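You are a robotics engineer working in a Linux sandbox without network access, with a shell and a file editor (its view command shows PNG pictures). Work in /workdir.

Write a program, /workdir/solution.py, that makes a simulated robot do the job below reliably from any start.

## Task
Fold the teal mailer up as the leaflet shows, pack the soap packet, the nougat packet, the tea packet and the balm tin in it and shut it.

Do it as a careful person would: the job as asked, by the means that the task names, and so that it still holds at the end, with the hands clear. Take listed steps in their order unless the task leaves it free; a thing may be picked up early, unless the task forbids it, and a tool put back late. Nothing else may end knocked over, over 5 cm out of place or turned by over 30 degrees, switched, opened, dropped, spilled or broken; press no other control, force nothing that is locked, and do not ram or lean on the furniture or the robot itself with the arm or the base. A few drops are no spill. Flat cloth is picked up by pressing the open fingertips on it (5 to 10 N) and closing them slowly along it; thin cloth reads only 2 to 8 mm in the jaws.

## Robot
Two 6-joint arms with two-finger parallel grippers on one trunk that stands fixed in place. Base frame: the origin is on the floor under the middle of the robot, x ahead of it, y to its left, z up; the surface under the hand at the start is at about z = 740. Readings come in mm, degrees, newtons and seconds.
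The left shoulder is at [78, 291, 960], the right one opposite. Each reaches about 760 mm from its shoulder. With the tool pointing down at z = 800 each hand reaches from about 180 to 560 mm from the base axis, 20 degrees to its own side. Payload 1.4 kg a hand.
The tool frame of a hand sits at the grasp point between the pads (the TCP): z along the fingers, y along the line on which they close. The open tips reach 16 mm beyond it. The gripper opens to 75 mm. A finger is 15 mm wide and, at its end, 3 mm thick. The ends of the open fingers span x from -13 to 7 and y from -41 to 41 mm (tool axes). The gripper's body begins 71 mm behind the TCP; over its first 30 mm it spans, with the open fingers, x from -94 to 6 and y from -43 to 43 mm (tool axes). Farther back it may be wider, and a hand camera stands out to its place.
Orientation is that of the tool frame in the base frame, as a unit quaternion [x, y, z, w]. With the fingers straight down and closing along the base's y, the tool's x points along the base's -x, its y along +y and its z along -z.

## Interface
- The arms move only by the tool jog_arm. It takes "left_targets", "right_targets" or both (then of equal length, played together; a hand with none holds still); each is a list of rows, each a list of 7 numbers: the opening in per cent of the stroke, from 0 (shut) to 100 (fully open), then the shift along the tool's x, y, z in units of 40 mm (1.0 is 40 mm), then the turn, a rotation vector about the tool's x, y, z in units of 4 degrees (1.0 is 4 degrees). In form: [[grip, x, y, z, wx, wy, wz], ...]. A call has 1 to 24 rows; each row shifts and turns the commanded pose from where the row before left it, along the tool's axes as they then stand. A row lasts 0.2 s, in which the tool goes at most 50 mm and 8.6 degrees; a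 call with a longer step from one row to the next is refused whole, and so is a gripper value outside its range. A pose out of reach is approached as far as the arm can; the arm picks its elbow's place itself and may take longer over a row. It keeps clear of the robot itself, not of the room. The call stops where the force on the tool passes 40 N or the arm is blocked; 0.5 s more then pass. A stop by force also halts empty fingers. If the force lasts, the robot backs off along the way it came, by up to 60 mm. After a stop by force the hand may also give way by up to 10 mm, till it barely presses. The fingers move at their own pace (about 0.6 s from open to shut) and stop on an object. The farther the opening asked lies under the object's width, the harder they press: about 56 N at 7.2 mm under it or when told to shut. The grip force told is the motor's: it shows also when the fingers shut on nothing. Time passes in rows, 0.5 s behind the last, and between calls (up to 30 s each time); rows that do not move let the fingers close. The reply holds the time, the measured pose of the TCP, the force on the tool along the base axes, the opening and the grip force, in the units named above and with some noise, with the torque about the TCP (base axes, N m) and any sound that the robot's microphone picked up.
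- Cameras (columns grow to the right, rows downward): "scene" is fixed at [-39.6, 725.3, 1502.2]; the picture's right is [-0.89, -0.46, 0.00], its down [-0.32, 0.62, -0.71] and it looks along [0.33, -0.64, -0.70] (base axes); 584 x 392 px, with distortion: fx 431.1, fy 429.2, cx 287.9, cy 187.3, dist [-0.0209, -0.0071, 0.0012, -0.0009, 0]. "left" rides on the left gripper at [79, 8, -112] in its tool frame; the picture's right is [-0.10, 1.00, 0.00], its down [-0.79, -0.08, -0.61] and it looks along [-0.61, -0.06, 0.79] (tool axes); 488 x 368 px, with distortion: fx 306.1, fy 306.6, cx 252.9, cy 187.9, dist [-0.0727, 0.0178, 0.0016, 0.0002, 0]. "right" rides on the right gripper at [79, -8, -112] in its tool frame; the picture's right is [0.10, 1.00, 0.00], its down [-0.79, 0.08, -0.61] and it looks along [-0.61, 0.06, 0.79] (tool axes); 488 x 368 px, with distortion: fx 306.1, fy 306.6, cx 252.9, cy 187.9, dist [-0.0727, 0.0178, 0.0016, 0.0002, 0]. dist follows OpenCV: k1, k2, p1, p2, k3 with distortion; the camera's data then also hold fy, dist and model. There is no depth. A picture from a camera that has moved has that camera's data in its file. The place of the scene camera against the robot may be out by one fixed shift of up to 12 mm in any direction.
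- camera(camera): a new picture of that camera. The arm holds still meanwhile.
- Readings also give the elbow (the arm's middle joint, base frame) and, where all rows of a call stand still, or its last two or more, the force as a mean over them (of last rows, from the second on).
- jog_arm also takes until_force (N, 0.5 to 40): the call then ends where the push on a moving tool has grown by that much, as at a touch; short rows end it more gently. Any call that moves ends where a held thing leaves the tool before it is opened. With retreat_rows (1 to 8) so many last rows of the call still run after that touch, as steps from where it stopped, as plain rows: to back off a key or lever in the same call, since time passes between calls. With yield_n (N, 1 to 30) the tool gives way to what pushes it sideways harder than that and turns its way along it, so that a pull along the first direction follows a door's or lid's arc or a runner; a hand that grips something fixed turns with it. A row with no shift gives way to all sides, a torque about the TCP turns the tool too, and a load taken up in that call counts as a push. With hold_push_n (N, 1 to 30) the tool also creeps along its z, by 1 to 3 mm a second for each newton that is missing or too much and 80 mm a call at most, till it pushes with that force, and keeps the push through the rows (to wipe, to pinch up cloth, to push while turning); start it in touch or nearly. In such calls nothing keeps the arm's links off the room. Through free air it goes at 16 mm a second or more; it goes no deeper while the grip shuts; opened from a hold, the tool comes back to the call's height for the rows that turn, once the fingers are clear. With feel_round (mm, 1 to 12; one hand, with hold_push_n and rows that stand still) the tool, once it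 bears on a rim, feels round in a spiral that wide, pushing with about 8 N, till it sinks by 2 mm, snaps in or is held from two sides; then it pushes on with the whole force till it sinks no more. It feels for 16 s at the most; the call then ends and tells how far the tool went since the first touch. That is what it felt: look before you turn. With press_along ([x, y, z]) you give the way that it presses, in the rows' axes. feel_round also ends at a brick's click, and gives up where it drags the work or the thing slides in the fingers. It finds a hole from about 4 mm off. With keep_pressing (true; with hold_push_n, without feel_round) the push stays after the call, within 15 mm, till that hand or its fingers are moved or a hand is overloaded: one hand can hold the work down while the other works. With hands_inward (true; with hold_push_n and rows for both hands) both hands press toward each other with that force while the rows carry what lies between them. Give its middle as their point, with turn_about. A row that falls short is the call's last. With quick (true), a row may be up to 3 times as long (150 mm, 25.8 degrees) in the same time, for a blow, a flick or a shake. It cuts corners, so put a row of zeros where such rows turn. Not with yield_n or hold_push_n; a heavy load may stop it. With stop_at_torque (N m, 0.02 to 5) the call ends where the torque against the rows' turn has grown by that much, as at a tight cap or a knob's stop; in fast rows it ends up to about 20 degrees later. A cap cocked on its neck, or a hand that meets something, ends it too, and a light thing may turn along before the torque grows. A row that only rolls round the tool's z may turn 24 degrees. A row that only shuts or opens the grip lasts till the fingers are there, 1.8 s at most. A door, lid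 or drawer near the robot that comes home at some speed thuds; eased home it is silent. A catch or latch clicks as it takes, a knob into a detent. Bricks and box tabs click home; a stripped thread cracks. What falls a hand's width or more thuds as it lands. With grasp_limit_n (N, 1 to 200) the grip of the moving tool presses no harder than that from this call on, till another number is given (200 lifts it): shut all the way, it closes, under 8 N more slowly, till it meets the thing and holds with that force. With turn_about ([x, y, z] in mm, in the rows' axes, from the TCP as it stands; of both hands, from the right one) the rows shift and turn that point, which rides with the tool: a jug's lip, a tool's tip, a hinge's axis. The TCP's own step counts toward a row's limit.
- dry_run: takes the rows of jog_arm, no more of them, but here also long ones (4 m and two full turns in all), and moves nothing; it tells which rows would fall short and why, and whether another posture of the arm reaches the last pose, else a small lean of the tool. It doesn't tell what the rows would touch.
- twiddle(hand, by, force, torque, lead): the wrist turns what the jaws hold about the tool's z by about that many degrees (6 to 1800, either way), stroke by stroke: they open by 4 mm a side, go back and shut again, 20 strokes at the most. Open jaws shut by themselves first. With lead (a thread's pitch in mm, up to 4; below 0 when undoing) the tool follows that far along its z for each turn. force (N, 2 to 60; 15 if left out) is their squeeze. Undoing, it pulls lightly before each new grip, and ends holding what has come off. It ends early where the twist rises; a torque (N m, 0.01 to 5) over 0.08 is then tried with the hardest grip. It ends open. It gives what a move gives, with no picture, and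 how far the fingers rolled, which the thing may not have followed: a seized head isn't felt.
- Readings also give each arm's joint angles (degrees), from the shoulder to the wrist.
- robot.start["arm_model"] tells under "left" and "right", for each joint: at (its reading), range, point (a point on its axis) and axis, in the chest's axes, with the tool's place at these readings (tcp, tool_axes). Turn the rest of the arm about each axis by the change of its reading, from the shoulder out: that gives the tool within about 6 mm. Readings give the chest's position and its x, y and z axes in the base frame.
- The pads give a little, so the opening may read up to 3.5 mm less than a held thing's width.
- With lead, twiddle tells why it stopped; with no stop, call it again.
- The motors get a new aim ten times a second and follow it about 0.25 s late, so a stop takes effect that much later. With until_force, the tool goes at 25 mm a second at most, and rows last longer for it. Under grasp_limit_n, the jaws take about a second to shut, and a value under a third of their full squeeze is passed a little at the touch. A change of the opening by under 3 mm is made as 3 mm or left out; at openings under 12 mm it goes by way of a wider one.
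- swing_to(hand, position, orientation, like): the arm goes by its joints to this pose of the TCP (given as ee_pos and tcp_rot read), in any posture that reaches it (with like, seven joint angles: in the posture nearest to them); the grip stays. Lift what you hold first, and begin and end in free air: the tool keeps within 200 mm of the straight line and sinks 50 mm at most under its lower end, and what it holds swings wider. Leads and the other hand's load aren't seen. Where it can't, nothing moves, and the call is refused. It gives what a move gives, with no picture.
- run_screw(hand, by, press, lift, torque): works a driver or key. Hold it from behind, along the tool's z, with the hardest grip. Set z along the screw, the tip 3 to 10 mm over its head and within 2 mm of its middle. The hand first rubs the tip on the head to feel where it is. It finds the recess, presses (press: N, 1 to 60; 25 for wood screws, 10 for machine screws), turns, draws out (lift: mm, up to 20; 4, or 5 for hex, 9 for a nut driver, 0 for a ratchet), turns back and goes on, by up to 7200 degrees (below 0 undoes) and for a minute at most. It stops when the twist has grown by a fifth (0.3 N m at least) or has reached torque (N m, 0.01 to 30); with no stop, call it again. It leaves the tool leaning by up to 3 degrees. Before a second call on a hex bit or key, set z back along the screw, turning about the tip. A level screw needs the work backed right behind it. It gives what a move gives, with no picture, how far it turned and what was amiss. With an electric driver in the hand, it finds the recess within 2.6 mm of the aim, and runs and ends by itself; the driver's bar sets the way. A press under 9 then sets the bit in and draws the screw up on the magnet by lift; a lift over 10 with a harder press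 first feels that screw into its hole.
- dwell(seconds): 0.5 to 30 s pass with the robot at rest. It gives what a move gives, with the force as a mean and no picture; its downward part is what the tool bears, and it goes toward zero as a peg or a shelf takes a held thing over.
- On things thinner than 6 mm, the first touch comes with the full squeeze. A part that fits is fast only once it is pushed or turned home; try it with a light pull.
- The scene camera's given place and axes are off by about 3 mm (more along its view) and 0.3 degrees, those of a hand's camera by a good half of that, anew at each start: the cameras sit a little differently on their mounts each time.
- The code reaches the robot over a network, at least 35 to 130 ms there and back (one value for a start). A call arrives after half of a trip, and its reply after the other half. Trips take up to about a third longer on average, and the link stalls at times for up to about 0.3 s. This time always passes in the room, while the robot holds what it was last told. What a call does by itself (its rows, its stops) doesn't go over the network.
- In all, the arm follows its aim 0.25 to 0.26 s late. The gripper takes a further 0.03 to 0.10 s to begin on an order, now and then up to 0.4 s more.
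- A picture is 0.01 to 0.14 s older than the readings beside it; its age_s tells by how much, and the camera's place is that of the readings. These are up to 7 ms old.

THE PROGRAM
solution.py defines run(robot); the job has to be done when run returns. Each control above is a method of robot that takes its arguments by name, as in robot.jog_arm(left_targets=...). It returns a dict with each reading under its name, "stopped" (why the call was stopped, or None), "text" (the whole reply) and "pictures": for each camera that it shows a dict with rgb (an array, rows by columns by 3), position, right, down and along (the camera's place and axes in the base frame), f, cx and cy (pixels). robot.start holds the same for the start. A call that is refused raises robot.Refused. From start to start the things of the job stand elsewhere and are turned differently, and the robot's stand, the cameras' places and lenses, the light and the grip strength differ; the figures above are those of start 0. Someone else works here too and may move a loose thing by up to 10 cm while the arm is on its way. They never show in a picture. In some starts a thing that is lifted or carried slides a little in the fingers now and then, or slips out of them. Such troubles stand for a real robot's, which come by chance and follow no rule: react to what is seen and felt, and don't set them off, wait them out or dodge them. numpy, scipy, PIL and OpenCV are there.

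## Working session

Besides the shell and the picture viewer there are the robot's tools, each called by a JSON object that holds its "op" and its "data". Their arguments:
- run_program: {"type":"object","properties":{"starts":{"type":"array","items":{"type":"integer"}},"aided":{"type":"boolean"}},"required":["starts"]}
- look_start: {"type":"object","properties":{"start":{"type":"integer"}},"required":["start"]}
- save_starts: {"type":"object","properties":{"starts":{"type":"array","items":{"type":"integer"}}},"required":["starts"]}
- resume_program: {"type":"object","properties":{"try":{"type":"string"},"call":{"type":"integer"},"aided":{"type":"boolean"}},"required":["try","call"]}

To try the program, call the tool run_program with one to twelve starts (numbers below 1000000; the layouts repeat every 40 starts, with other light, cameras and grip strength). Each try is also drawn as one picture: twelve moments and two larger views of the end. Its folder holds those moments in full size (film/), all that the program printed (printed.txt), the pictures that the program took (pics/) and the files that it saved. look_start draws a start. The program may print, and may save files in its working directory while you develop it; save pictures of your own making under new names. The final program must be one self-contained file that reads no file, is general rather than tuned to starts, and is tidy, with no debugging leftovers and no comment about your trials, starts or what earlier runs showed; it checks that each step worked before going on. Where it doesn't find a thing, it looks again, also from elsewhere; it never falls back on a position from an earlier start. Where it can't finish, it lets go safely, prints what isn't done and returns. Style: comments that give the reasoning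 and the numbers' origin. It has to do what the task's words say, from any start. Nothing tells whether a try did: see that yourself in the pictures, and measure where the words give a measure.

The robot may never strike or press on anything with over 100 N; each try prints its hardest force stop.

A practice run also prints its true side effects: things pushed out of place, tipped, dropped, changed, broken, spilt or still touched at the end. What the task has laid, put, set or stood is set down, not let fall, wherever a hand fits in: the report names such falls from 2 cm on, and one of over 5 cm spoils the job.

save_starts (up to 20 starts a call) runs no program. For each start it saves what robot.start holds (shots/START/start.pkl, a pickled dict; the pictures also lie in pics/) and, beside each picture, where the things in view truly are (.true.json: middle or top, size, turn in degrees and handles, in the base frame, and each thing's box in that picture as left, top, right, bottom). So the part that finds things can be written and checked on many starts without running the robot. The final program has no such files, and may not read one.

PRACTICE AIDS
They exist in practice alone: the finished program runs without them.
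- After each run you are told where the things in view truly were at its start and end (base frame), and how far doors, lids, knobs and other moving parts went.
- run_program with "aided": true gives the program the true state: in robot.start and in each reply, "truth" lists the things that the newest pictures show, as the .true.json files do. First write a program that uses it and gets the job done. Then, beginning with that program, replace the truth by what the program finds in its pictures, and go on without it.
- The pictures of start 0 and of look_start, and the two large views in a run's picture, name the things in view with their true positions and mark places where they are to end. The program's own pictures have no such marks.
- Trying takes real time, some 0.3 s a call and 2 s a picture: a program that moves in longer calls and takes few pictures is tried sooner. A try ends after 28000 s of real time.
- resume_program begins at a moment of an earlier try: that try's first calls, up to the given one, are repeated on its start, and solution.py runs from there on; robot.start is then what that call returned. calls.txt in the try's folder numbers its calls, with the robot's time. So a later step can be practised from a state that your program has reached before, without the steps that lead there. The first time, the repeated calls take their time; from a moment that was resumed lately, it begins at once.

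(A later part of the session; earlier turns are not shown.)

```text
start 242: the program ran to its end; ended at 3219 s after 1795 calls; force stops 1, the hardest at 101 N; side effects: none; picture: runs/159_start242/film.png
truly, at the start (base frame, mm): teal mailer middle [465.0, -70.0, 741.0], turned -57.0 degrees; soap packet middle [334.0, 243.0, 751.0], turned -74.0 degrees; teal mailer inside top [468.0, -68.0, 743.0], turned -57.0 degrees; nougat packet middle [462.0, 351.0, 750.0], turned 20.0 degrees; tea packet middle [510.0, -453.0, 751.0], turned -39.0 degrees; balm tin middle [419.0, -382.0, 751.0], turned -88.0 degrees; teal mailer left inner wall middle [360.0, 90.0, 741.0], turned to 0.0 degrees (shut 90.0, open 0.0); teal mailer left wall top middle [377.0, 64.0, 741.0], turned to 0.0 degrees (shut 90.0, open 0.0); teal mailer left front ear middle [329.0, -16.0, 741.0], turned to -0.0 degrees (shut 90.0, open 0.0); teal mailer left outer wall middle [395.0, 37.0, 741.0], turned to -0.0 degrees (shut 90.0, open 0.0); teal mailer front wall middle [394.0, -117.0, 741.0], turned to 0.0 degrees (shut 90.0, open 0.0); teal mailer right front ear middle [460.0, -216.0, 741.0], turned to -0.0 degrees (shut 90.0, open 0.0); teal mailer left back ear middle [470.0, 76.0, 741.0], turned to 0.0 degrees (shut 90.0, open 0.0); teal mailer right outer wall middle [535.0, -177.0, 741.0], turned to -0.0 degrees (shut 90.0, open 0.0); teal mailer right wall top middle [553.0, -204.0, 741.0], turned to 0.0 degrees (shut 90.0, open 0.0); teal mailer left lid wing middle [548.0, 114.0, 741.0], turned to 0.0 degrees (shut 90.0, open 0.0)
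truly, at the end (base frame, mm): teal mailer middle [447.0, -10.0, 741.0], turned -93.0 degrees; soap packet middle [510.0, 454.0, 751.0], turned -70.0 degrees; teal mailer inside top [451.0, -10.0, 743.0], turned -93.0 degrees; nougat packet middle [392.0, 459.0, 750.0], turned 27.0 degrees; tea packet middle [510.0, -453.0, 751.0], turned -39.0 degrees; balm tin middle [368.0, -476.0, 751.0], turned -87.0 degrees; teal mailer left inner wall middle [456.0, 172.0, 766.0], turned to 44.3 degrees (shut 90.0, open 0.0); teal mailer left front ear middle [400.0, 112.0, 769.0], turned to 9.3 degrees (shut 90.0, open 0.0); teal mailer left lid wing middle [513.0, 95.0, 855.0], turned to -1.3 degrees (shut 90.0, open 0.0); teal mailer right lid wing middle [503.0, -121.0, 855.0], turned to -1.0 degrees (shut 90.0, open 0.0); teal mailer right wall top middle [443.0, -105.0, 799.0], turned to 93.4 degrees (shut 90.0, open 0.0); teal mailer left wall top middle [455.0, 150.0, 744.0], turned to 0.1 degrees (shut 90.0, open 0.0); teal mailer right outer wall middle [443.0, -108.0, 771.0], turned to 89.5 degrees (shut 90.0, open 0.0); teal mailer left outer wall middle [453.0, 117.0, 743.0], turned to 2.7 degrees (shut 90.0, open 0.0); teal mailer right inner wall middle [443.0, -101.0, 771.0], turned to 85.9 degrees (shut 90.0, open 0.0); teal mailer tuck flap middle [503.0, -12.0, 934.0], turned to 15.3 degrees (shut 90.0, open 0.0)
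truly, parts that move: teal mailer left inner wall turns from 90 (shut) to 0 (open) degrees: 0 at the start, -0.1 to 47.8 on the way, 44.3 at the end; teal mailer left wall top turns from 90 (shut) to 0 (open) degrees: 0 at the start, -1.1 to 7.9 on the way, 0.1 at the end; teal mailer left front ear turns from 90 (shut) to 0 (open) degrees: -0 at the start, -13.2 to 131.4 on the way, 9.3 at the end; teal mailer left outer wall turns from 90 (shut) to 0 (open) degrees: -0 at the start, -0.1 to 79.5 on the way, 2.7 at the end; teal mailer front wall turns from 90 (shut) to 0 (open) degrees: 0 at the start, -0.1 to 136.4 on the way, 89.2 at the end; teal mailer right front ear turns from 90 (shut) to 0 (open) degrees: -0 at the start, -3.6 to 137 on the way, 89.5 at the end; teal mailer left back ear turns from 90 (shut) to 0 (open) degrees: 0 at the start, -1.1 to 162.9 on the way, 97.7 at the end; teal mailer right outer wall turns from 90 (shut) to 0 (open) degrees: -0 at the start, -0.1 to 92.2 on the way, 89.5 at the end
Stopped because the left side wall won't lock. Not done: lock the inner walls, pack the four things, fold the lid's wings, shut the lid.

start 243: the program ran to its end; ended at 2062 s after 1306 calls; force stops 0; side effects: none; picture: runs/159_start243/film.png
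truly, at the start (base frame, mm): teal mailer middle [314.0, 166.0, 741.0], turned -51.0 degrees; soap packet middle [204.0, 453.0, 751.0], turned -92.0 degrees; teal mailer inside top [317.0, 168.0, 743.0], turned -51.0 degrees; nougat packet middle [289.0, 451.0, 750.0], turned 81.0 degrees; tea packet middle [377.0, -189.0, 751.0], turned 7.0 degrees; balm tin middle [417.0, -291.0, 751.0], turned 146.0 degrees; teal mailer left back ear middle [303.0, 312.0, 741.0], turned to 0.0 degrees (shut 90.0, open 0.0); teal mailer right front ear middle [325.0, 20.0, 741.0], turned to -0.0 degrees (shut 90.0, open 0.0); teal mailer left lid wing middle [377.0, 357.0, 741.0], turned to 0.0 degrees (shut 90.0, open 0.0); teal mailer left outer wall middle [233.0, 265.0, 741.0], turned to -0.0 degrees (shut 90.0, open 0.0); teal mailer left wall top middle [213.0, 290.0, 741.0], turned to 0.0 degrees (shut 90.0, open 0.0); teal mailer front wall middle [248.0, 112.0, 741.0], turned to 0.0 degrees (shut 90.0, open 0.0); teal mailer left inner wall middle [193.0, 314.0, 741.0], turned to 0.0 degrees (shut 90.0, open 0.0); teal mailer right outer wall middle [395.0, 67.0, 741.0], turned to -0.0 degrees (shut 90.0, open 0.0); teal mailer back wall middle [380.0, 220.0, 741.0], turned to -0.0 degrees (shut 90.0, open 0.0); teal mailer right wall top middle [415.0, 42.0, 741.0], turned to 0.0 degrees (shut 90.0, open 0.0)
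truly, at the end (base frame, mm): teal mailer middle [450.0, 3.0, 741.0], turned -95.0 degrees; teal mailer right wall top middle [442.0, -92.0, 799.0], turned to 93.6 degrees (shut 90.0, open 0.0); teal mailer left wall top middle [459.0, 98.0, 799.0], turned to 92.5 degrees (shut 90.0, open 0.0); teal mailer right outer wall middle [441.0, -95.0, 771.0], turned to 89.5 degrees (shut 90.0, open 0.0); teal mailer right lid wing middle [443.0, -79.0, 776.0], turned to 102.3 degrees (shut 90.0, open 0.0); teal mailer right inner wall middle [442.0, -88.0, 771.0], turned to 85.7 degrees (shut 90.0, open 0.0); teal mailer left outer wall middle [460.0, 101.0, 771.0], turned to 89.5 degrees (shut 90.0, open 0.0); teal mailer left lid wing middle [458.0, 85.0, 776.0], turned to 102.9 degrees (shut 90.0, open 0.0); teal mailer left inner wall middle [459.0, 94.0, 771.0], turned to 86.8 degrees (shut 90.0, open 0.0); teal mailer front wall middle [394.0, 8.0, 770.0], turned to 89.3 degrees (shut 90.0, open 0.0); teal mailer tuck flap middle [397.0, 8.0, 769.0], turned to 88.3 degrees (shut 90.0, open 0.0); teal mailer lid middle [451.0, 3.0, 797.0], turned to 91.3 degrees (shut 90.0, open 0.0); teal mailer back wall middle [506.0, -2.0, 771.0], turned to 91.1 degrees (shut 90.0, open 0.0)
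truly, parts that move: teal mailer left back ear turns from 90 (shut) to 0 (open) degrees: 0 at the start, -1.3 to 159.6 on the way, 89.5 at the end; teal mailer right front ear turns from 90 (shut) to 0 (open) degrees: -0 at the start, -9.8 to 136.7 on the way, 89.5 at the end; teal mailer left lid wing turns from 90 (shut) to 0 (open) degrees: 0 at the start, -9.8 to 172 on the way, 102.9 at the end; teal mailer left outer wall turns from 90 (shut) to 0 (open) degrees: -0 at the start, -0 to 90.5 on the way, 89.5 at the end; teal mailer left wall top turns from 90 (shut) to 0 (open) degrees: 0 at the start, -1.2 to 98.8 on the way, 92.5 at the end; teal mailer front wall turns from 90 (shut) to 0 (open) degrees: 0 at the start, 0 to 139.5 on the way, 89.3 at the end; teal mailer left inner wall turns from 90 (shut) to 0 (open) degrees: 0 at the start, -0.1 to 107.6 on the way, 86.8 at the end; teal mailer right outer wall turns from 90 (shut) to 0 (open) degrees: -0 at the start, -0.1 to 90.4 on the way, 89.5 at the end
The mailer is folded, packed and shut.

start 244: the program ran to its end; ended at 1728 s after 1046 calls; force stops 0; side effects: none; picture: runs/159_start244/film.png
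truly, at the start (base frame, mm): teal mailer middle [462.0, -21.0, 741.0], turned -52.0 degrees; soap packet middle [653.0, 287.0, 751.0], turned 80.0 degrees; teal mailer inside top [466.0, -18.0, 743.0], turned -52.0 degrees; nougat packet middle [416.0, 253.0, 750.0], turned -124.0 degrees; tea packet middle [339.0, -196.0, 751.0], turned 57.0 degrees; balm tin middle [375.0, -375.0, 751.0], turned -1.0 degrees; teal mailer left front ear middle [323.0, 23.0, 741.0], turned to -0.0 degrees (shut 90.0, open 0.0); teal mailer left inner wall middle [345.0, 131.0, 741.0], turned to 0.0 degrees (shut 90.0, open 0.0); teal mailer left wall top middle [365.0, 106.0, 741.0], turned to 0.0 degrees (shut 90.0, open 0.0); teal mailer left outer wall middle [385.0, 80.0, 741.0], turned to -0.0 degrees (shut 90.0, open 0.0); teal mailer front wall middle [395.0, -73.0, 741.0], turned to 0.0 degrees (shut 90.0, open 0.0); teal mailer left back ear middle [456.0, 126.0, 741.0], turned to 0.0 degrees (shut 90.0, open 0.0); teal mailer right front ear middle [469.0, -167.0, 741.0], turned to -0.0 degrees (shut 90.0, open 0.0); teal mailer back wall middle [530.0, 32.0, 741.0], turned to -0.0 degrees (shut 90.0, open 0.0); teal mailer left lid wing middle [531.0, 169.0, 741.0], turned to 0.0 degrees (shut 90.0, open 0.0); teal mailer right outer wall middle [540.0, -122.0, 741.0], turned to -0.0 degrees (shut 90.0, open 0.0)
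truly, at the end (base frame, mm): teal mailer right wall top middle [468.0, -98.0, 799.0], turned to 93.7 degrees (shut 90.0, open 0.0); teal mailer left wall top middle [480.0, 92.0, 799.0], turned to 91.6 degrees (shut 90.0, open 0.0); teal mailer right lid wing middle [468.0, -85.0, 778.0], turned to 104.0 degrees (shut 90.0, open 0.0); teal mailer right outer wall middle [468.0, -102.0, 771.0], turned to 89.5 degrees (shut 90.0, open 0.0); teal mailer right inner wall middle [468.0, -95.0, 771.0], turned to 85.6 degrees (shut 90.0, open 0.0); teal mailer left lid wing middle [479.0, 79.0, 778.0], turned to 102.2 degrees (shut 90.0, open 0.0); teal mailer left outer wall middle [480.0, 95.0, 771.0], turned to 89.5 degrees (shut 90.0, open 0.0); teal mailer left inner wall middle [480.0, 88.0, 771.0], turned to 87.7 degrees (shut 90.0, open 0.0); teal mailer tuck flap middle [420.0, 0.0, 772.0], turned to 90.0 degrees (shut 90.0, open 0.0); teal mailer front wall middle [417.0, 0.0, 770.0], turned to 89.1 degrees (shut 90.0, open 0.0); teal mailer lid middle [474.0, -3.0, 799.0], turned to 89.6 degrees (shut 90.0, open 0.0); teal mailer back wall middle [530.0, -7.0, 771.0], turned to 91.2 degrees (shut 90.0, open 0.0)
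truly, parts that move: teal mailer left front ear turns from 90 (shut) to 0 (open) degrees: -0 at the start, -26.2 to 135.5 on the way, 89.5 at the end; teal mailer left inner wall turns from 90 (shut) to 0 (open) degrees: 0 at the start, 0 to 106.1 on the way, 87.7 at the end; teal mailer left wall top turns from 90 (shut) to 0 (open) degrees: 0 at the start, -0.7 to 99.2 on the way, 91.6 at the end; teal mailer left outer wall turns from 90 (shut) to 0 (open) degrees: -0 at the start, -0.1 to 90.4 on the way, 89.5 at the end; teal mailer front wall turns from 90 (shut) to 0 (open) degrees: 0 at the start, 0 to 145.8 on the way, 89.1 at the end; teal mailer left back ear turns from 90 (shut) to 0 (open) degrees: 0 at the start, -1.1 to 167.8 on the way, 89.5 at the end; teal mailer right front ear turns from 90 (shut) to 0 (open) degrees: -0 at the start, -26.2 to 142 on the way, 89.5 at the end; teal mailer back wall turns from 90 (shut) to 0 (open) degrees: -0 at the start, -0 to 136.3 on the way, 91.2 at the end
The mailer is folded, packed and shut.
```

```bash
cd /workdir && cmp solution.py bak/solution_159.py && ls && wc -l solution.py && ls runs | tail -20 && cat verify.py
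```

```text
FB.py
HI.py
K.sh
L.sh
LK.py
S.py
SQ.sh
T.py
__pycache__
all40.png
bak
build.py
cal0.pkl
cal0.py
cal1.py
cam.py
chk.py
coll.npy
collset.pkl
dev.py
dry.pkl
e1.py
e10.py
e11.py
e12.py
e13.py
e14.py
e15.py
e16.py
e17.py
e2.py
e3.py
e4.py
e5.py
e6.py
e7.py
e8.py
e9.py
ed.py
ev.py
exp.py
exp1.py
fit0.py
fitbody.py
fitcoll.py
fitcoll2.py
full.sh
geo0.py
go.sh
kin.py
last.sh
lay.py
lib.py
lint.py
logs.sh
m.png
mg.sh
mont.py
mont2.py
o38.py
off.py
peek.sh
pics
q.py
q10.py
q11.py
q12.py
q2.py
q3.py
q4.py
q5.py
q6.py
q7.py
q8.py
q9.py
rect.py
runs
seq.py
shots
simshove.py
solution.py
src
start0
steps.py
stiff.py
sv.py
sweep.py
t1.py
t10.py
t11.py
t12.py
t13.py
t14.py
t15.py
t16.py
t17.py
t18.py
t19.py
t2.py
t20.py
t200.py
t201.py
t202.py
t21.py
t22.py
t23.py
t24.py
t25.py
t26.py
t261.py
t262.py
t27.py
t278.py
t279.py
t3.py
t30.py
t31.py
t32.py
t33.py
t34.py
t35.py
t4.py
t5.py
t6.py
t60.py
t61.py
t62.py
t63.py
t64.py
t7.py
t8.py
t9.py
tabcmp.py
tabs.py
tabs_new.pkl
tabs_old.pkl
tmp.png
top.png
top38.py
tr.py
truepose.npy
two.py
v
verify.py
2535 solution.py
158_start239
158_start260
158_start261
158_start262
158_start263
158_start264
158_start265
158_start278
159_start240
159_start241
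159_start242
159_start243
159_start244
159_start261
159_start266
159_start267
159_start268
159_start269
159_start270
159_start278
import glob,json,sys,numpy as np
from PIL import Image,ImageDraw
runs=sorted(glob.glob(f'runs/{sys.argv[1]}_start*'))
A,B=[],[]
for r in runs:
    fs=sorted(glob.glob(r+'/pics/*_left.json'),key=lambda f:int(f.split('/')[-1].split('_')[0]))
    ins=[f for f in fs if (lambda d:np.linalg.norm(np.array(d['position'])-(348,130,1048))<45 and d['along'][2]<-0.66)(json.load(open(f)))]
    for L,f in((A,ins[-1][:-4]+'png'),(B,sorted(glob.glob(r+'/film/*'))[-1])):
        im=Image.open(f).convert('RGB')
        im=im.crop((64,0,444,290)) if L is A else im.resize((400,268))
        ImageDraw.Draw(im).text((4,4),r.split('start')[1],fill='yellow');L.append(im)
for L,n in((A,'inside'),(B,'ends')):
    w,h=L[0].size;M=Image.new('RGB',(4*w,h*((len(L)+3)//4)))
    for i,im in enumerate(L):M.paste(im,(i%4*w,i//4*h))
    M.save(f'v/{n}.png')
```

```bash
cd /workdir && cat runs/159_start242/printed.txt; ls runs/159_start242; tail -80 runs/159_start242/calls.txt
```

```text
Stopped because the left side wall won't lock. Not done: lock the inner walls, pack the four things, fold the lid's wings, shut the lid.
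calls.txt
film
film.png
pics
printed.txt
solution.py
1716 3065.0 s jog_arm
1717 3067.5 s jog_arm
1718 3070.1 s jog_arm
1719 3072.6 s jog_arm
1720 3075.0 s jog_arm
1721 3076.5 s jog_arm
1722 3077.9 s jog_arm
1723 3081.4 s jog_arm
1724 3082.6 s jog_arm
1725 3086.7 s jog_arm
1726 3090.1 s jog_arm
1727 3094.0 s jog_arm
1728 3095.6 s jog_arm
1729 3097.3 s jog_arm
1730 3100.1 s jog_arm
1731 3105.2 s jog_arm
1732 3108.0 s jog_arm
1733 3109.6 s jog_arm
1734 3111.1 s jog_arm
1735 3113.1 s jog_arm
1736 3118.6 s jog_arm
1737 3120.1 s jog_arm
1738 3121.2 s dwell
1739 3121.3 s camera
1740 3122.4 s dwell
1741 3122.5 s camera
1742 3124.8 s jog_arm
1743 3125.9 s dwell
1744 3126.1 s camera
1745 3127.2 s dwell
1746 3127.3 s camera
1747 3132.8 s jog_arm
1748 3135.3 s jog_arm
1749 3138.0 s jog_arm
1750 3140.4 s jog_arm
1751 3142.8 s jog_arm
1752 3144.3 s jog_arm
1753 3145.7 s jog_arm
1754 3149.2 s jog_arm
1755 3150.2 s jog_arm
1756 3154.8 s jog_arm
1757 3158.3 s jog_arm
1758 3162.2 s jog_arm
1759 3163.8 s jog_arm
1760 3165.5 s jog_arm
1761 3168.5 s jog_arm
1762 3173.4 s jog_arm
1763 3176.3 s jog_arm
1764 3178.0 s jog_arm
1765 3179.2 s jog_arm
1766 3181.3 s jog_arm
1767 3186.8 s jog_arm
1768 3188.2 s jog_arm
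1769 3189.3 s dwell
1770 3189.5 s camera
1771 3190.6 s dwell
1772 3190.7 s camera
1773 3193.0 s jog_arm
1774 3194.2 s dwell
1775 3194.3 s camera
1776 3195.4 s dwell
1777 3195.5 s camera
1778 3198.4 s jog_arm
1779 3200.7 s jog_arm
1780 3201.5 s jog_arm
1781 3202.3 s jog_arm
1782 3204.4 s jog_arm
1783 3205.5 s dwell
1784 3205.7 s camera
1785 3206.8 s dwell
1786 3206.9 s camera
1787 3209.2 s jog_arm
1788 3210.3 s dwell
1789 3210.4 s camera
1790 3211.6 s dwell
1791 3211.7 s camera
1792 3214.5 s jog_arm
1793 3216.8 s jog_arm
1794 3217.6 s jog_arm
1795 3218.4 s jog_arm
```

View /workdir/runs/159_start242/film.png

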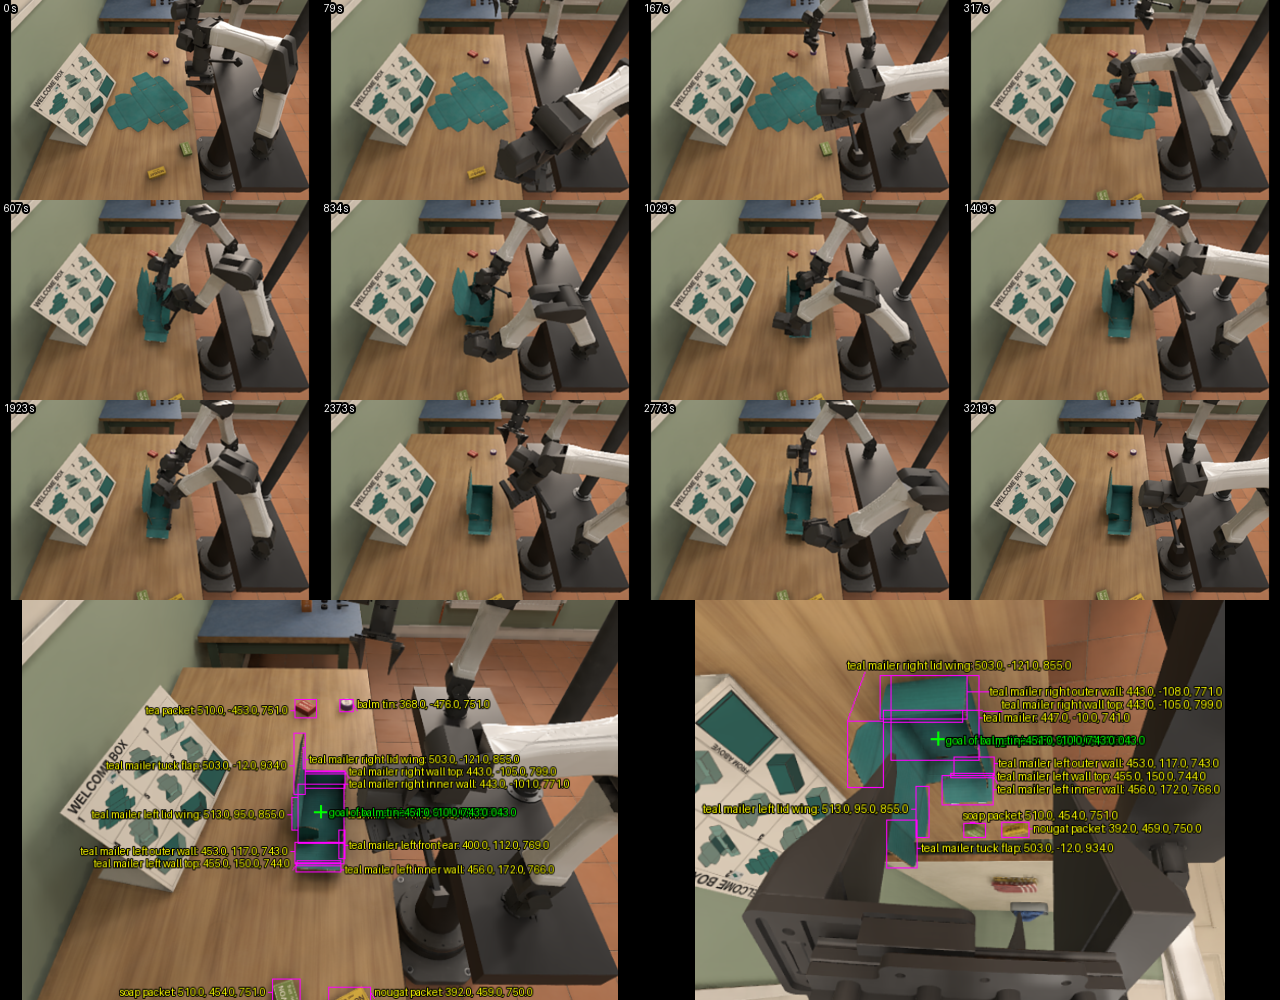

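```bash
cd /workdir && ls -la src; wc -l src/*; cat build.py; cat dev.py | head -150; cat go.sh full.sh last.sh peek.sh logs.sh
```

```text
total 176
drwxr-xr-x  2 agent agent  4096 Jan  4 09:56 .
drwxr-xr-x 10 agent agent  4096 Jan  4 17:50 ..
-rw-r--r--  1 agent agent  4365 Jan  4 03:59 a_geom.py
-rw-r--r--  1 agent agent 21390 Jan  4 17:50 b_arm.py
-rw-r--r--  1 agent agent  5503 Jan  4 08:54 c_view.py
-rw-r--r--  1 agent agent  7227 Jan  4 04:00 d_blank.py
-rw-r--r--  1 agent agent  4850 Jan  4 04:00 e_model.py
-rw-r--r--  1 agent agent  8883 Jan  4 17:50 ea_table.py
-rw-r--r--  1 agent agent 10557 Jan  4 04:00 f_fold.py
-rw-r--r--  1 agent agent 16647 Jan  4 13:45 g_walls.py
-rw-r--r--  1 agent agent  9350 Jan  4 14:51 h_lid.py
-rw-r--r--  1 agent agent 22574 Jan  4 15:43 i_things.py
-rw-r--r--  1 agent agent  9729 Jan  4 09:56 ia_shove.py
-rw-r--r--  1 agent agent 14088 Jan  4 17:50 j_job.py
-rw-r--r--  1 agent agent  1472 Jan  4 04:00 k_run.py
   145 src/a_geom.py
   394 src/b_arm.py
   106 src/c_view.py
   134 src/d_blank.py
    95 src/e_model.py
   153 src/ea_table.py
   184 src/f_fold.py
   299 src/g_walls.py
   176 src/h_lid.py
   399 src/i_things.py
   168 src/ia_shove.py
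   303 src/j_job.py
    30 src/k_run.py
  2586 total
"""concatenate src/*.py into the self-contained program, without the development hooks"""
import glob,re,sys
out=[]
for f in sorted(glob.glob('/workdir/src/*.py')):
    L=[l for l in open(f).read().rstrip().split('\n') if not re.match(r'\s*(note\(|keep\(|seen\(|ALL\.|if DEBUG|before = self\.box, dict|self\.quality)',l)]
    out.append('\n'.join(L))
s='\n\n\n'.join(out)+'\n'
s=re.sub(r'except Trouble as trouble:\n(\s+)self\.withdraw',r'except Trouble:\n\1self.withdraw',s)
s=re.sub(r'\n{4,}','\n\n\n',s)
compile(s,'solution.py','exec');open(sys.argv[1] if len(sys.argv)>1 else '/workdir/solution.py','w').write(s);print(len(s.split('\n')),'lines')
"""dev harness: loads src/*.py into one namespace, logs, checkpoints"""
import glob,pickle,os,time,traceback
for _f in sorted(glob.glob('/workdir/src/*.py')): exec(compile(open(_f).read(),_f,'exec'))
np.set_printoptions(precision=1,suppress=True,linewidth=200)
def log(*a,**k):
    with open('log.txt','a') as f: print(*a,file=f,**k)
SHORT={'front wall':'F','back wall':'B','lid':'lid','tuck flap':'T','left front ear':'lfe','right front ear':'rfe','left back ear':'lbe','right back ear':'rbe','left outer wall':'lo','left wall top':'lt','left inner wall':'li','right outer wall':'ro','right wall top':'rt','right inner wall':'ri','left lid wing':'lw','right lid wing':'rw'}
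class Spy:
    def __init__(s,robot,n=0):
        s.robot=robot;s.Refused=robot.Refused;s.start=dict(robot.start);s.n=n;s.truth={};s.see(robot.start);s.t=0
    def see(s,r):
        s.truth={t['name']:t for t in r.get('truth',[])}
    def __getattr__(s,name):
        def call(**kw):
            r=getattr(s.robot,name)(**kw);s.n+=1;s.see(r);s.t=r.get('time',s.t)
            if r.get('stopped'): log('   #%d stopped: %s'%(s.n,r['stopped']))
            for l in r['text'].split('\n'):
                if any(w in l for w in('short','heard')): log('   #%d'%s.n,l[:200])
            return r
        return call
    def angles(s): return {v:s.truth['teal mailer '+k]['now'] for k,v in SHORT.items() if 'teal mailer '+k in s.truth}
    def state(s,only=None):
        m=s.truth.get('teal mailer');a=s.angles()
        return ('' if only else '#%d '%s.n)+s.delta(dict(a,**(dict(x=m['centre'][0],y=m['centre'][1],yaw=m['yaw'],tilt=m['tilt']) if m else {})))
    seen={}
    def delta(s,a):
        ch={k:v for k,v in a.items() if abs(v-s.seen.get(k,0))>=(0.6 if k in "FB" else 1.5)};s.seen.update(ch);return ' '.join(f'{k}={v:.0f}' for k,v in ch.items())
    def box(s):
        m=s.truth['teal mailer'];return pose([*m['centre'][:2],740],rz(m['yaw']))
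def save(name,rig,**kw):
    d={k:v for k,v in rig.__dict__.items() if k!='robot'}
    pickle.dump(dict(rig=d,n=rig.robot.n,**kw),open(f'ck_{name}.pkl','wb'));log(f'== ck {name} at call {rig.robot.n} t={rig.robot.t:.0f}')
def load(robot,run,name):
    d=pickle.load(open(glob.glob(f'/workdir/runs/{run}*/ck_{name}.pkl'.replace('/*/','/'))[0],'rb'))
    rig=Rig.__new__(Rig);rig.__dict__.update(d['rig']);rig.robot=Spy(robot,d['n']);return rig,d
def tipT(B,p,R): return B@pose(np.array(p,float)-R@[0,0,TIP],R)
def tip(rig,h,B): return apply(inv(B)@rig.where(h),[0,0,TIP])
def shot(rig,*cams):
    for c in cams or ['scene']: rig.picture(c)
def relocate(rig,h,B):
    v=rig.picture(h);f=fit_camera(v,inv(B)@v.place,(30,20,12,8,5,3,3))
    Bn=v.place@inv(f[0]);p=apply(inv(Bn)@rig.where(h),[0,0,TIP]);w=apply(Bn,[p[0],p[1],0])
    R=rz(yaw_of(Bn));return pose([*(w-R@[p[0],p[1],0])[:2],740],R)
def ptT(B,p,R,pt): return B@pose(np.array(p,float)-R@np.array(pt,float),R)
def ptat(rig,h,B,pt): return apply(inv(B)@rig.where(h),pt)
def leanof(rig,h,B):
    z=(inv(B)@rig.where(h))[:3,2];return np.degrees([np.arctan2(z[0],-z[2]),np.arctan2(z[1],-z[2])])
def segd(a0,a1,b0,b1):
    u=a1-a0;v=b1-b0;w=a0-b0
    a=(u*u).sum(-1)+1e-9;b=(u*v).sum(-1);c=(v*v).sum(-1)+1e-9;d=(u*w).sum(-1);e=(v*w).sum(-1)
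    s=np.clip((b*e-c*d)/(a*c-b*b+1e-6),0,1);t=np.clip((b*s+e)/c,0,1);s=np.clip((b*t-d)/a,0,1)
    return np.linalg.norm(w+s[...,None]*u-t[...,None]*v,axis=-1)
CAPN=['motor','back','front','cam','brk','rail','f+','f-','g+','g-','fore','wrist','w2']
def capsules(arm,q,op):
    T,P,A=arm.chain(q);s=arm.side;o=op/2
    C=np.array([[-44,0,-170,-44,0,-110,34],[-80,-28,-87,-80,28,-87,17],[-10,-28,-87,-10,28,-87,17],[85,-8,-112,85,8,-112,24],[0,0,-110,70,0,-120,14],[-44,-45,-95,-44,45,-95,14],
     [0,o+2,12,0,o+12,-60,7],[0,-o-2,12,0,-o-12,-60,7],[0,o+2,12,-80,o+12,-58,7],[0,-o-2,12,-80,-o-12,-58,7]],float)
    return np.r_[apply(T,C[:,:3]),P[2:5]],np.r_[apply(T,C[:,3:6]),P[3:6]],np.r_[C[:,6],40,50,30]
def clearance(arms,q,op=(0,0)):
    a0,a1,ra=capsules(arms[LEFT],q[0],op[0]);b0,b1,rb=capsules(arms[RIGHT],q[1],op[1])
    d=segd(a0[:,None],a1[:,None],b0[None],b1[None])-ra[:,None]-rb;i,j=np.unravel_index(d.argmin(),d.shape)
    return round(d.min()),CAPN[i],CAPN[j]
def offline(i=15):
    st=pickle.load(open(f'/workdir/shots/{i}/start.pkl','rb'));return {h:Arm(st,h) for h in HANDS}
def ik(arm,T,push=None):
    az=np.degrees(np.arctan2(T[1,3]-300*arm.side,T[0,3]-60));best=None
    for roll in (0,-80,80):
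        c,q,m=arm.command_for(T,np.array([-az,30,90,60,90,roll]),push)
        if m<.5: return q
def guarded(f):
    def run(robot):
        t=time.time()
        try: f(robot)
        except Exception: log(traceback.format_exc()[-500:])
        log('wall %.0f'%(time.time()-t))
    return run
SPY=[None]
def note(*a,end=None): log(*a,'|',SPY[0].state(end) if SPY[0] else '',end=';  ' if end else None)
_load=load
def load(robot,run,name):
    rig,d=_load(robot,run,name);SPY[0]=rig.robot;return rig,d
def fresh(robot):
    SPY[0]=Spy(robot);return Rig(SPY[0])
def truebox(spy):
    m=spy.truth['teal mailer'];B=pose([*m['centre'][:2],740],rz(m['yaw']));P=[];Q=[]
    for k,t in spy.truth.items():
        for nm,x in(('left outer wall',-98.3),('right outer wall',98.3)):
            if k.endswith(nm): P.append([x,0]);Q.append(t['pivot'][:2])
        for nm,y in(('front wall',-56.4),('back wall',56.4)):
            if k.endswith(nm): P.append([0,y]);Q.append(t['pivot'][:2])
    P=np.array(P+[[0,0]],float);Q=np.array(Q+[m['centre'][:2]])
    f=lambda x:np.r_[(P@rz(x[2])[:2,:2].T+x[:2]-Q).ravel(),x[2]-m['yaw']]
    x=least_squares(f,[*m['centre'][:2],m['yaw']]).x;return pose([x[0],x[1],740],rz(x[2]))
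def cheat(F,off=(3.8,-.4,0)):
    F.rig.picture('scene');F.box=shifted(truebox(F.rig.robot),off);note('box',F.box[:2,3],round(yaw_of(F.box),1))
DEBUG=False
ALL=[]
def keep(name,obj):
    import gzip;pickle.dump(obj,open(name+'.pkl','wb'))
def renew(v,gap=0,rig=None):
    d=dict(rgb=v.rgb,right=v.place[:3,0],down=v.place[:3,1],along=v.place[:3,2],position=v.place[:3,3],f=v.focal[0],fy=v.focal[1],cx=v.centre[0],cy=v.centre[1],dist=v.dist)
    w=View(d,v.name)
    if v.name in HANDS: w.hide(v.place@inv(v.seat),gap)
    return w
def miss(F,thing,place):
    q='';t=F.rig.robot.truth.get(thing.name)
    if place is None: return None,q
    if not t: return place[:2,3].round(),q
    return place[:2,3].round(),'err',place[:2,3]-t['centre'][:2],0 if thing.round else round((yaw_of(place)-t['yaw']+90)%180-90),q
def slim(v):
    w=View.__new__(View);w.__dict__.update({k:x for k,x in v.__dict__.items() if k not in('cool','teal','warm','hue','vivid','bright','chroma')});return w
def fat(v):
    w=renew(v);w.clear=v.clear;return w
LONG={'F':'front','B':'back','lid':'lid','T':'tuck','lfe':'left front ear','rfe':'right front ear','lbe':'left back ear','rbe':'right back ear','lo':'left outer','lt':'left top','li':'left inner','ro':'right outer','rt':'right top','ri':'right inner','lw':'left wing','rw':'right wing'}
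SEEN=[]
def seen(F,views,before,doubtful,agreement):
    spy=F.rig.robot;tb=truebox(spy) if 'teal mailer' in spy.truth else None;ta=spy.angles()
    SEEN.append(dict(V=[slim(v) for v in views],before=before,doubtful=doubtful,fixed=F.fixed,box=F.box,angles=dict(F.angles),tb=tb,ta=dict(spy.seen),n=spy.n))
    bad={k:round(F.angles[LONG[k]]) for k,v in ta.items() if abs(F.angles[LONG[k]]-v)>7 or LONG[k] in doubtful}
    note('SEE',F.box[:2,3].round(),round(yaw_of(F.box),1),'' if tb is None else 'err %.0f %.0f %.1f'%(*(F.box-tb)[:2,3],wrap(yaw_of(F.box)-yaw_of(tb))),' '.join(f'{k}~{v}' for k,v in bad.items()),'%.2f'%agreement)
def ck(F,name): save(name,F.rig,F={k:v for k,v in F.__dict__.items() if k!='rig'})
Arm.least=np.array([-148.,-88,24,-88,2,-118])
def resume(robot,run,name):
    rig,d=load(robot,run,name);F=Job(rig);F.__dict__.update(d['F']);return F
STAGES=['calibrate','clear_table','line_up','calibrate','stand_back_wall','face_robot','stand_front_wall','fold_ears','stand_outer_walls','lock_side_walls','pack_all','fold_wings','close_lid']
def stages(F,a=0,b=None):
    try:
        for i,n in list(enumerate(STAGES))[a:b]: getattr(F,n)();ck(F,str(i+1))
    finally:
        keep('views',dict(V=[(n,slim(v)) for n,v in ALL],hue=F.table and F.table.chroma));keep('seen',SEEN)
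def auto(robot,*cands):
    """resume from whichever of the checkpoints 'run:ck' matches robot.start"""
    for c in cands:
        run,name=c.split(':')
        for f in glob.glob(f'/workdir/runs/{run}*/ck_{name}.pkl'):
            r=pickle.load(open(f,'rb'))['rig']['reading']
            if np.abs(np.array(r['left_joint angles']+r['right_joint angles'])-np.array(robot.start['left_joint angles']+robot.start['right_joint angles'])).max()<0.25 and abs(r['time']-robot.start['time'])<3:
                log('resumed',f.split('/')[-2],name);return resume(robot,f.split('/')[-2]+'/',name),int(name)
    raise Exception('no checkpoint matches')
DEBUG_SKIP=[]
MODE=['H']
def spoil(F):
    """makes the first try at the right lock fail, to practise the second"""
    real=Job.draw_tabs;n=[0]
    def draw(self,hand):
        n[0]+=1
        return real(self,hand) if n[0]>7 else False
    Job.draw_tabs=draw
    return F
ROWS=[];STAGE=[0]
# go.sh run ck [end]  -> writes solution.py that resumes at checkpoint
cat > /workdir/solution.py <<EOT
import sys;sys.path.insert(0,'/workdir')
from dev import *
@guarded
def run(robot):
    stages(resume(robot,'$1','$2'),$2${3:+,$3})
EOT
grep -h "== ck $2 " /workdir/runs/$1*/log.txt
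cat > /workdir/solution.py <<EOT
import sys;sys.path.insert(0,'/workdir')
from dev import *
@guarded
def run(robot):
    stages(Job(fresh(robot)),0${1:+,$1})
EOT
ls -d /workdir/runs/*|tail -1
cat > /workdir/solution.py <<EOT
import sys;sys.path.insert(0,'/workdir')
from dev import *
@guarded
def run(robot):
    s=Spy(robot);T={}
    for c in ('scene','left','right'): s.camera(camera=c);T.update(s.truth)
    for h in HANDS: log(h,[robot.start[h+k] for k in('_ee_pos','_force','_opening')])
    for k,t in T.items():
        if 'mailer ' not in k: log(k,np.round(t['centre']),t['yaw'],t.get('tilt'))
    log({SHORT[k[12:]]:round(t['now']) for k,t in T.items() if k[12:] in SHORT})
EOT
n=${2:-$(ls runs|tail -1|cut -c1-3)}
for d in $(ls -dv /workdir/runs/${n}_*); do echo "--- $(basename $d)"; grep -E "${1:-.}" $d/log.txt | cut -c1-220; done
```

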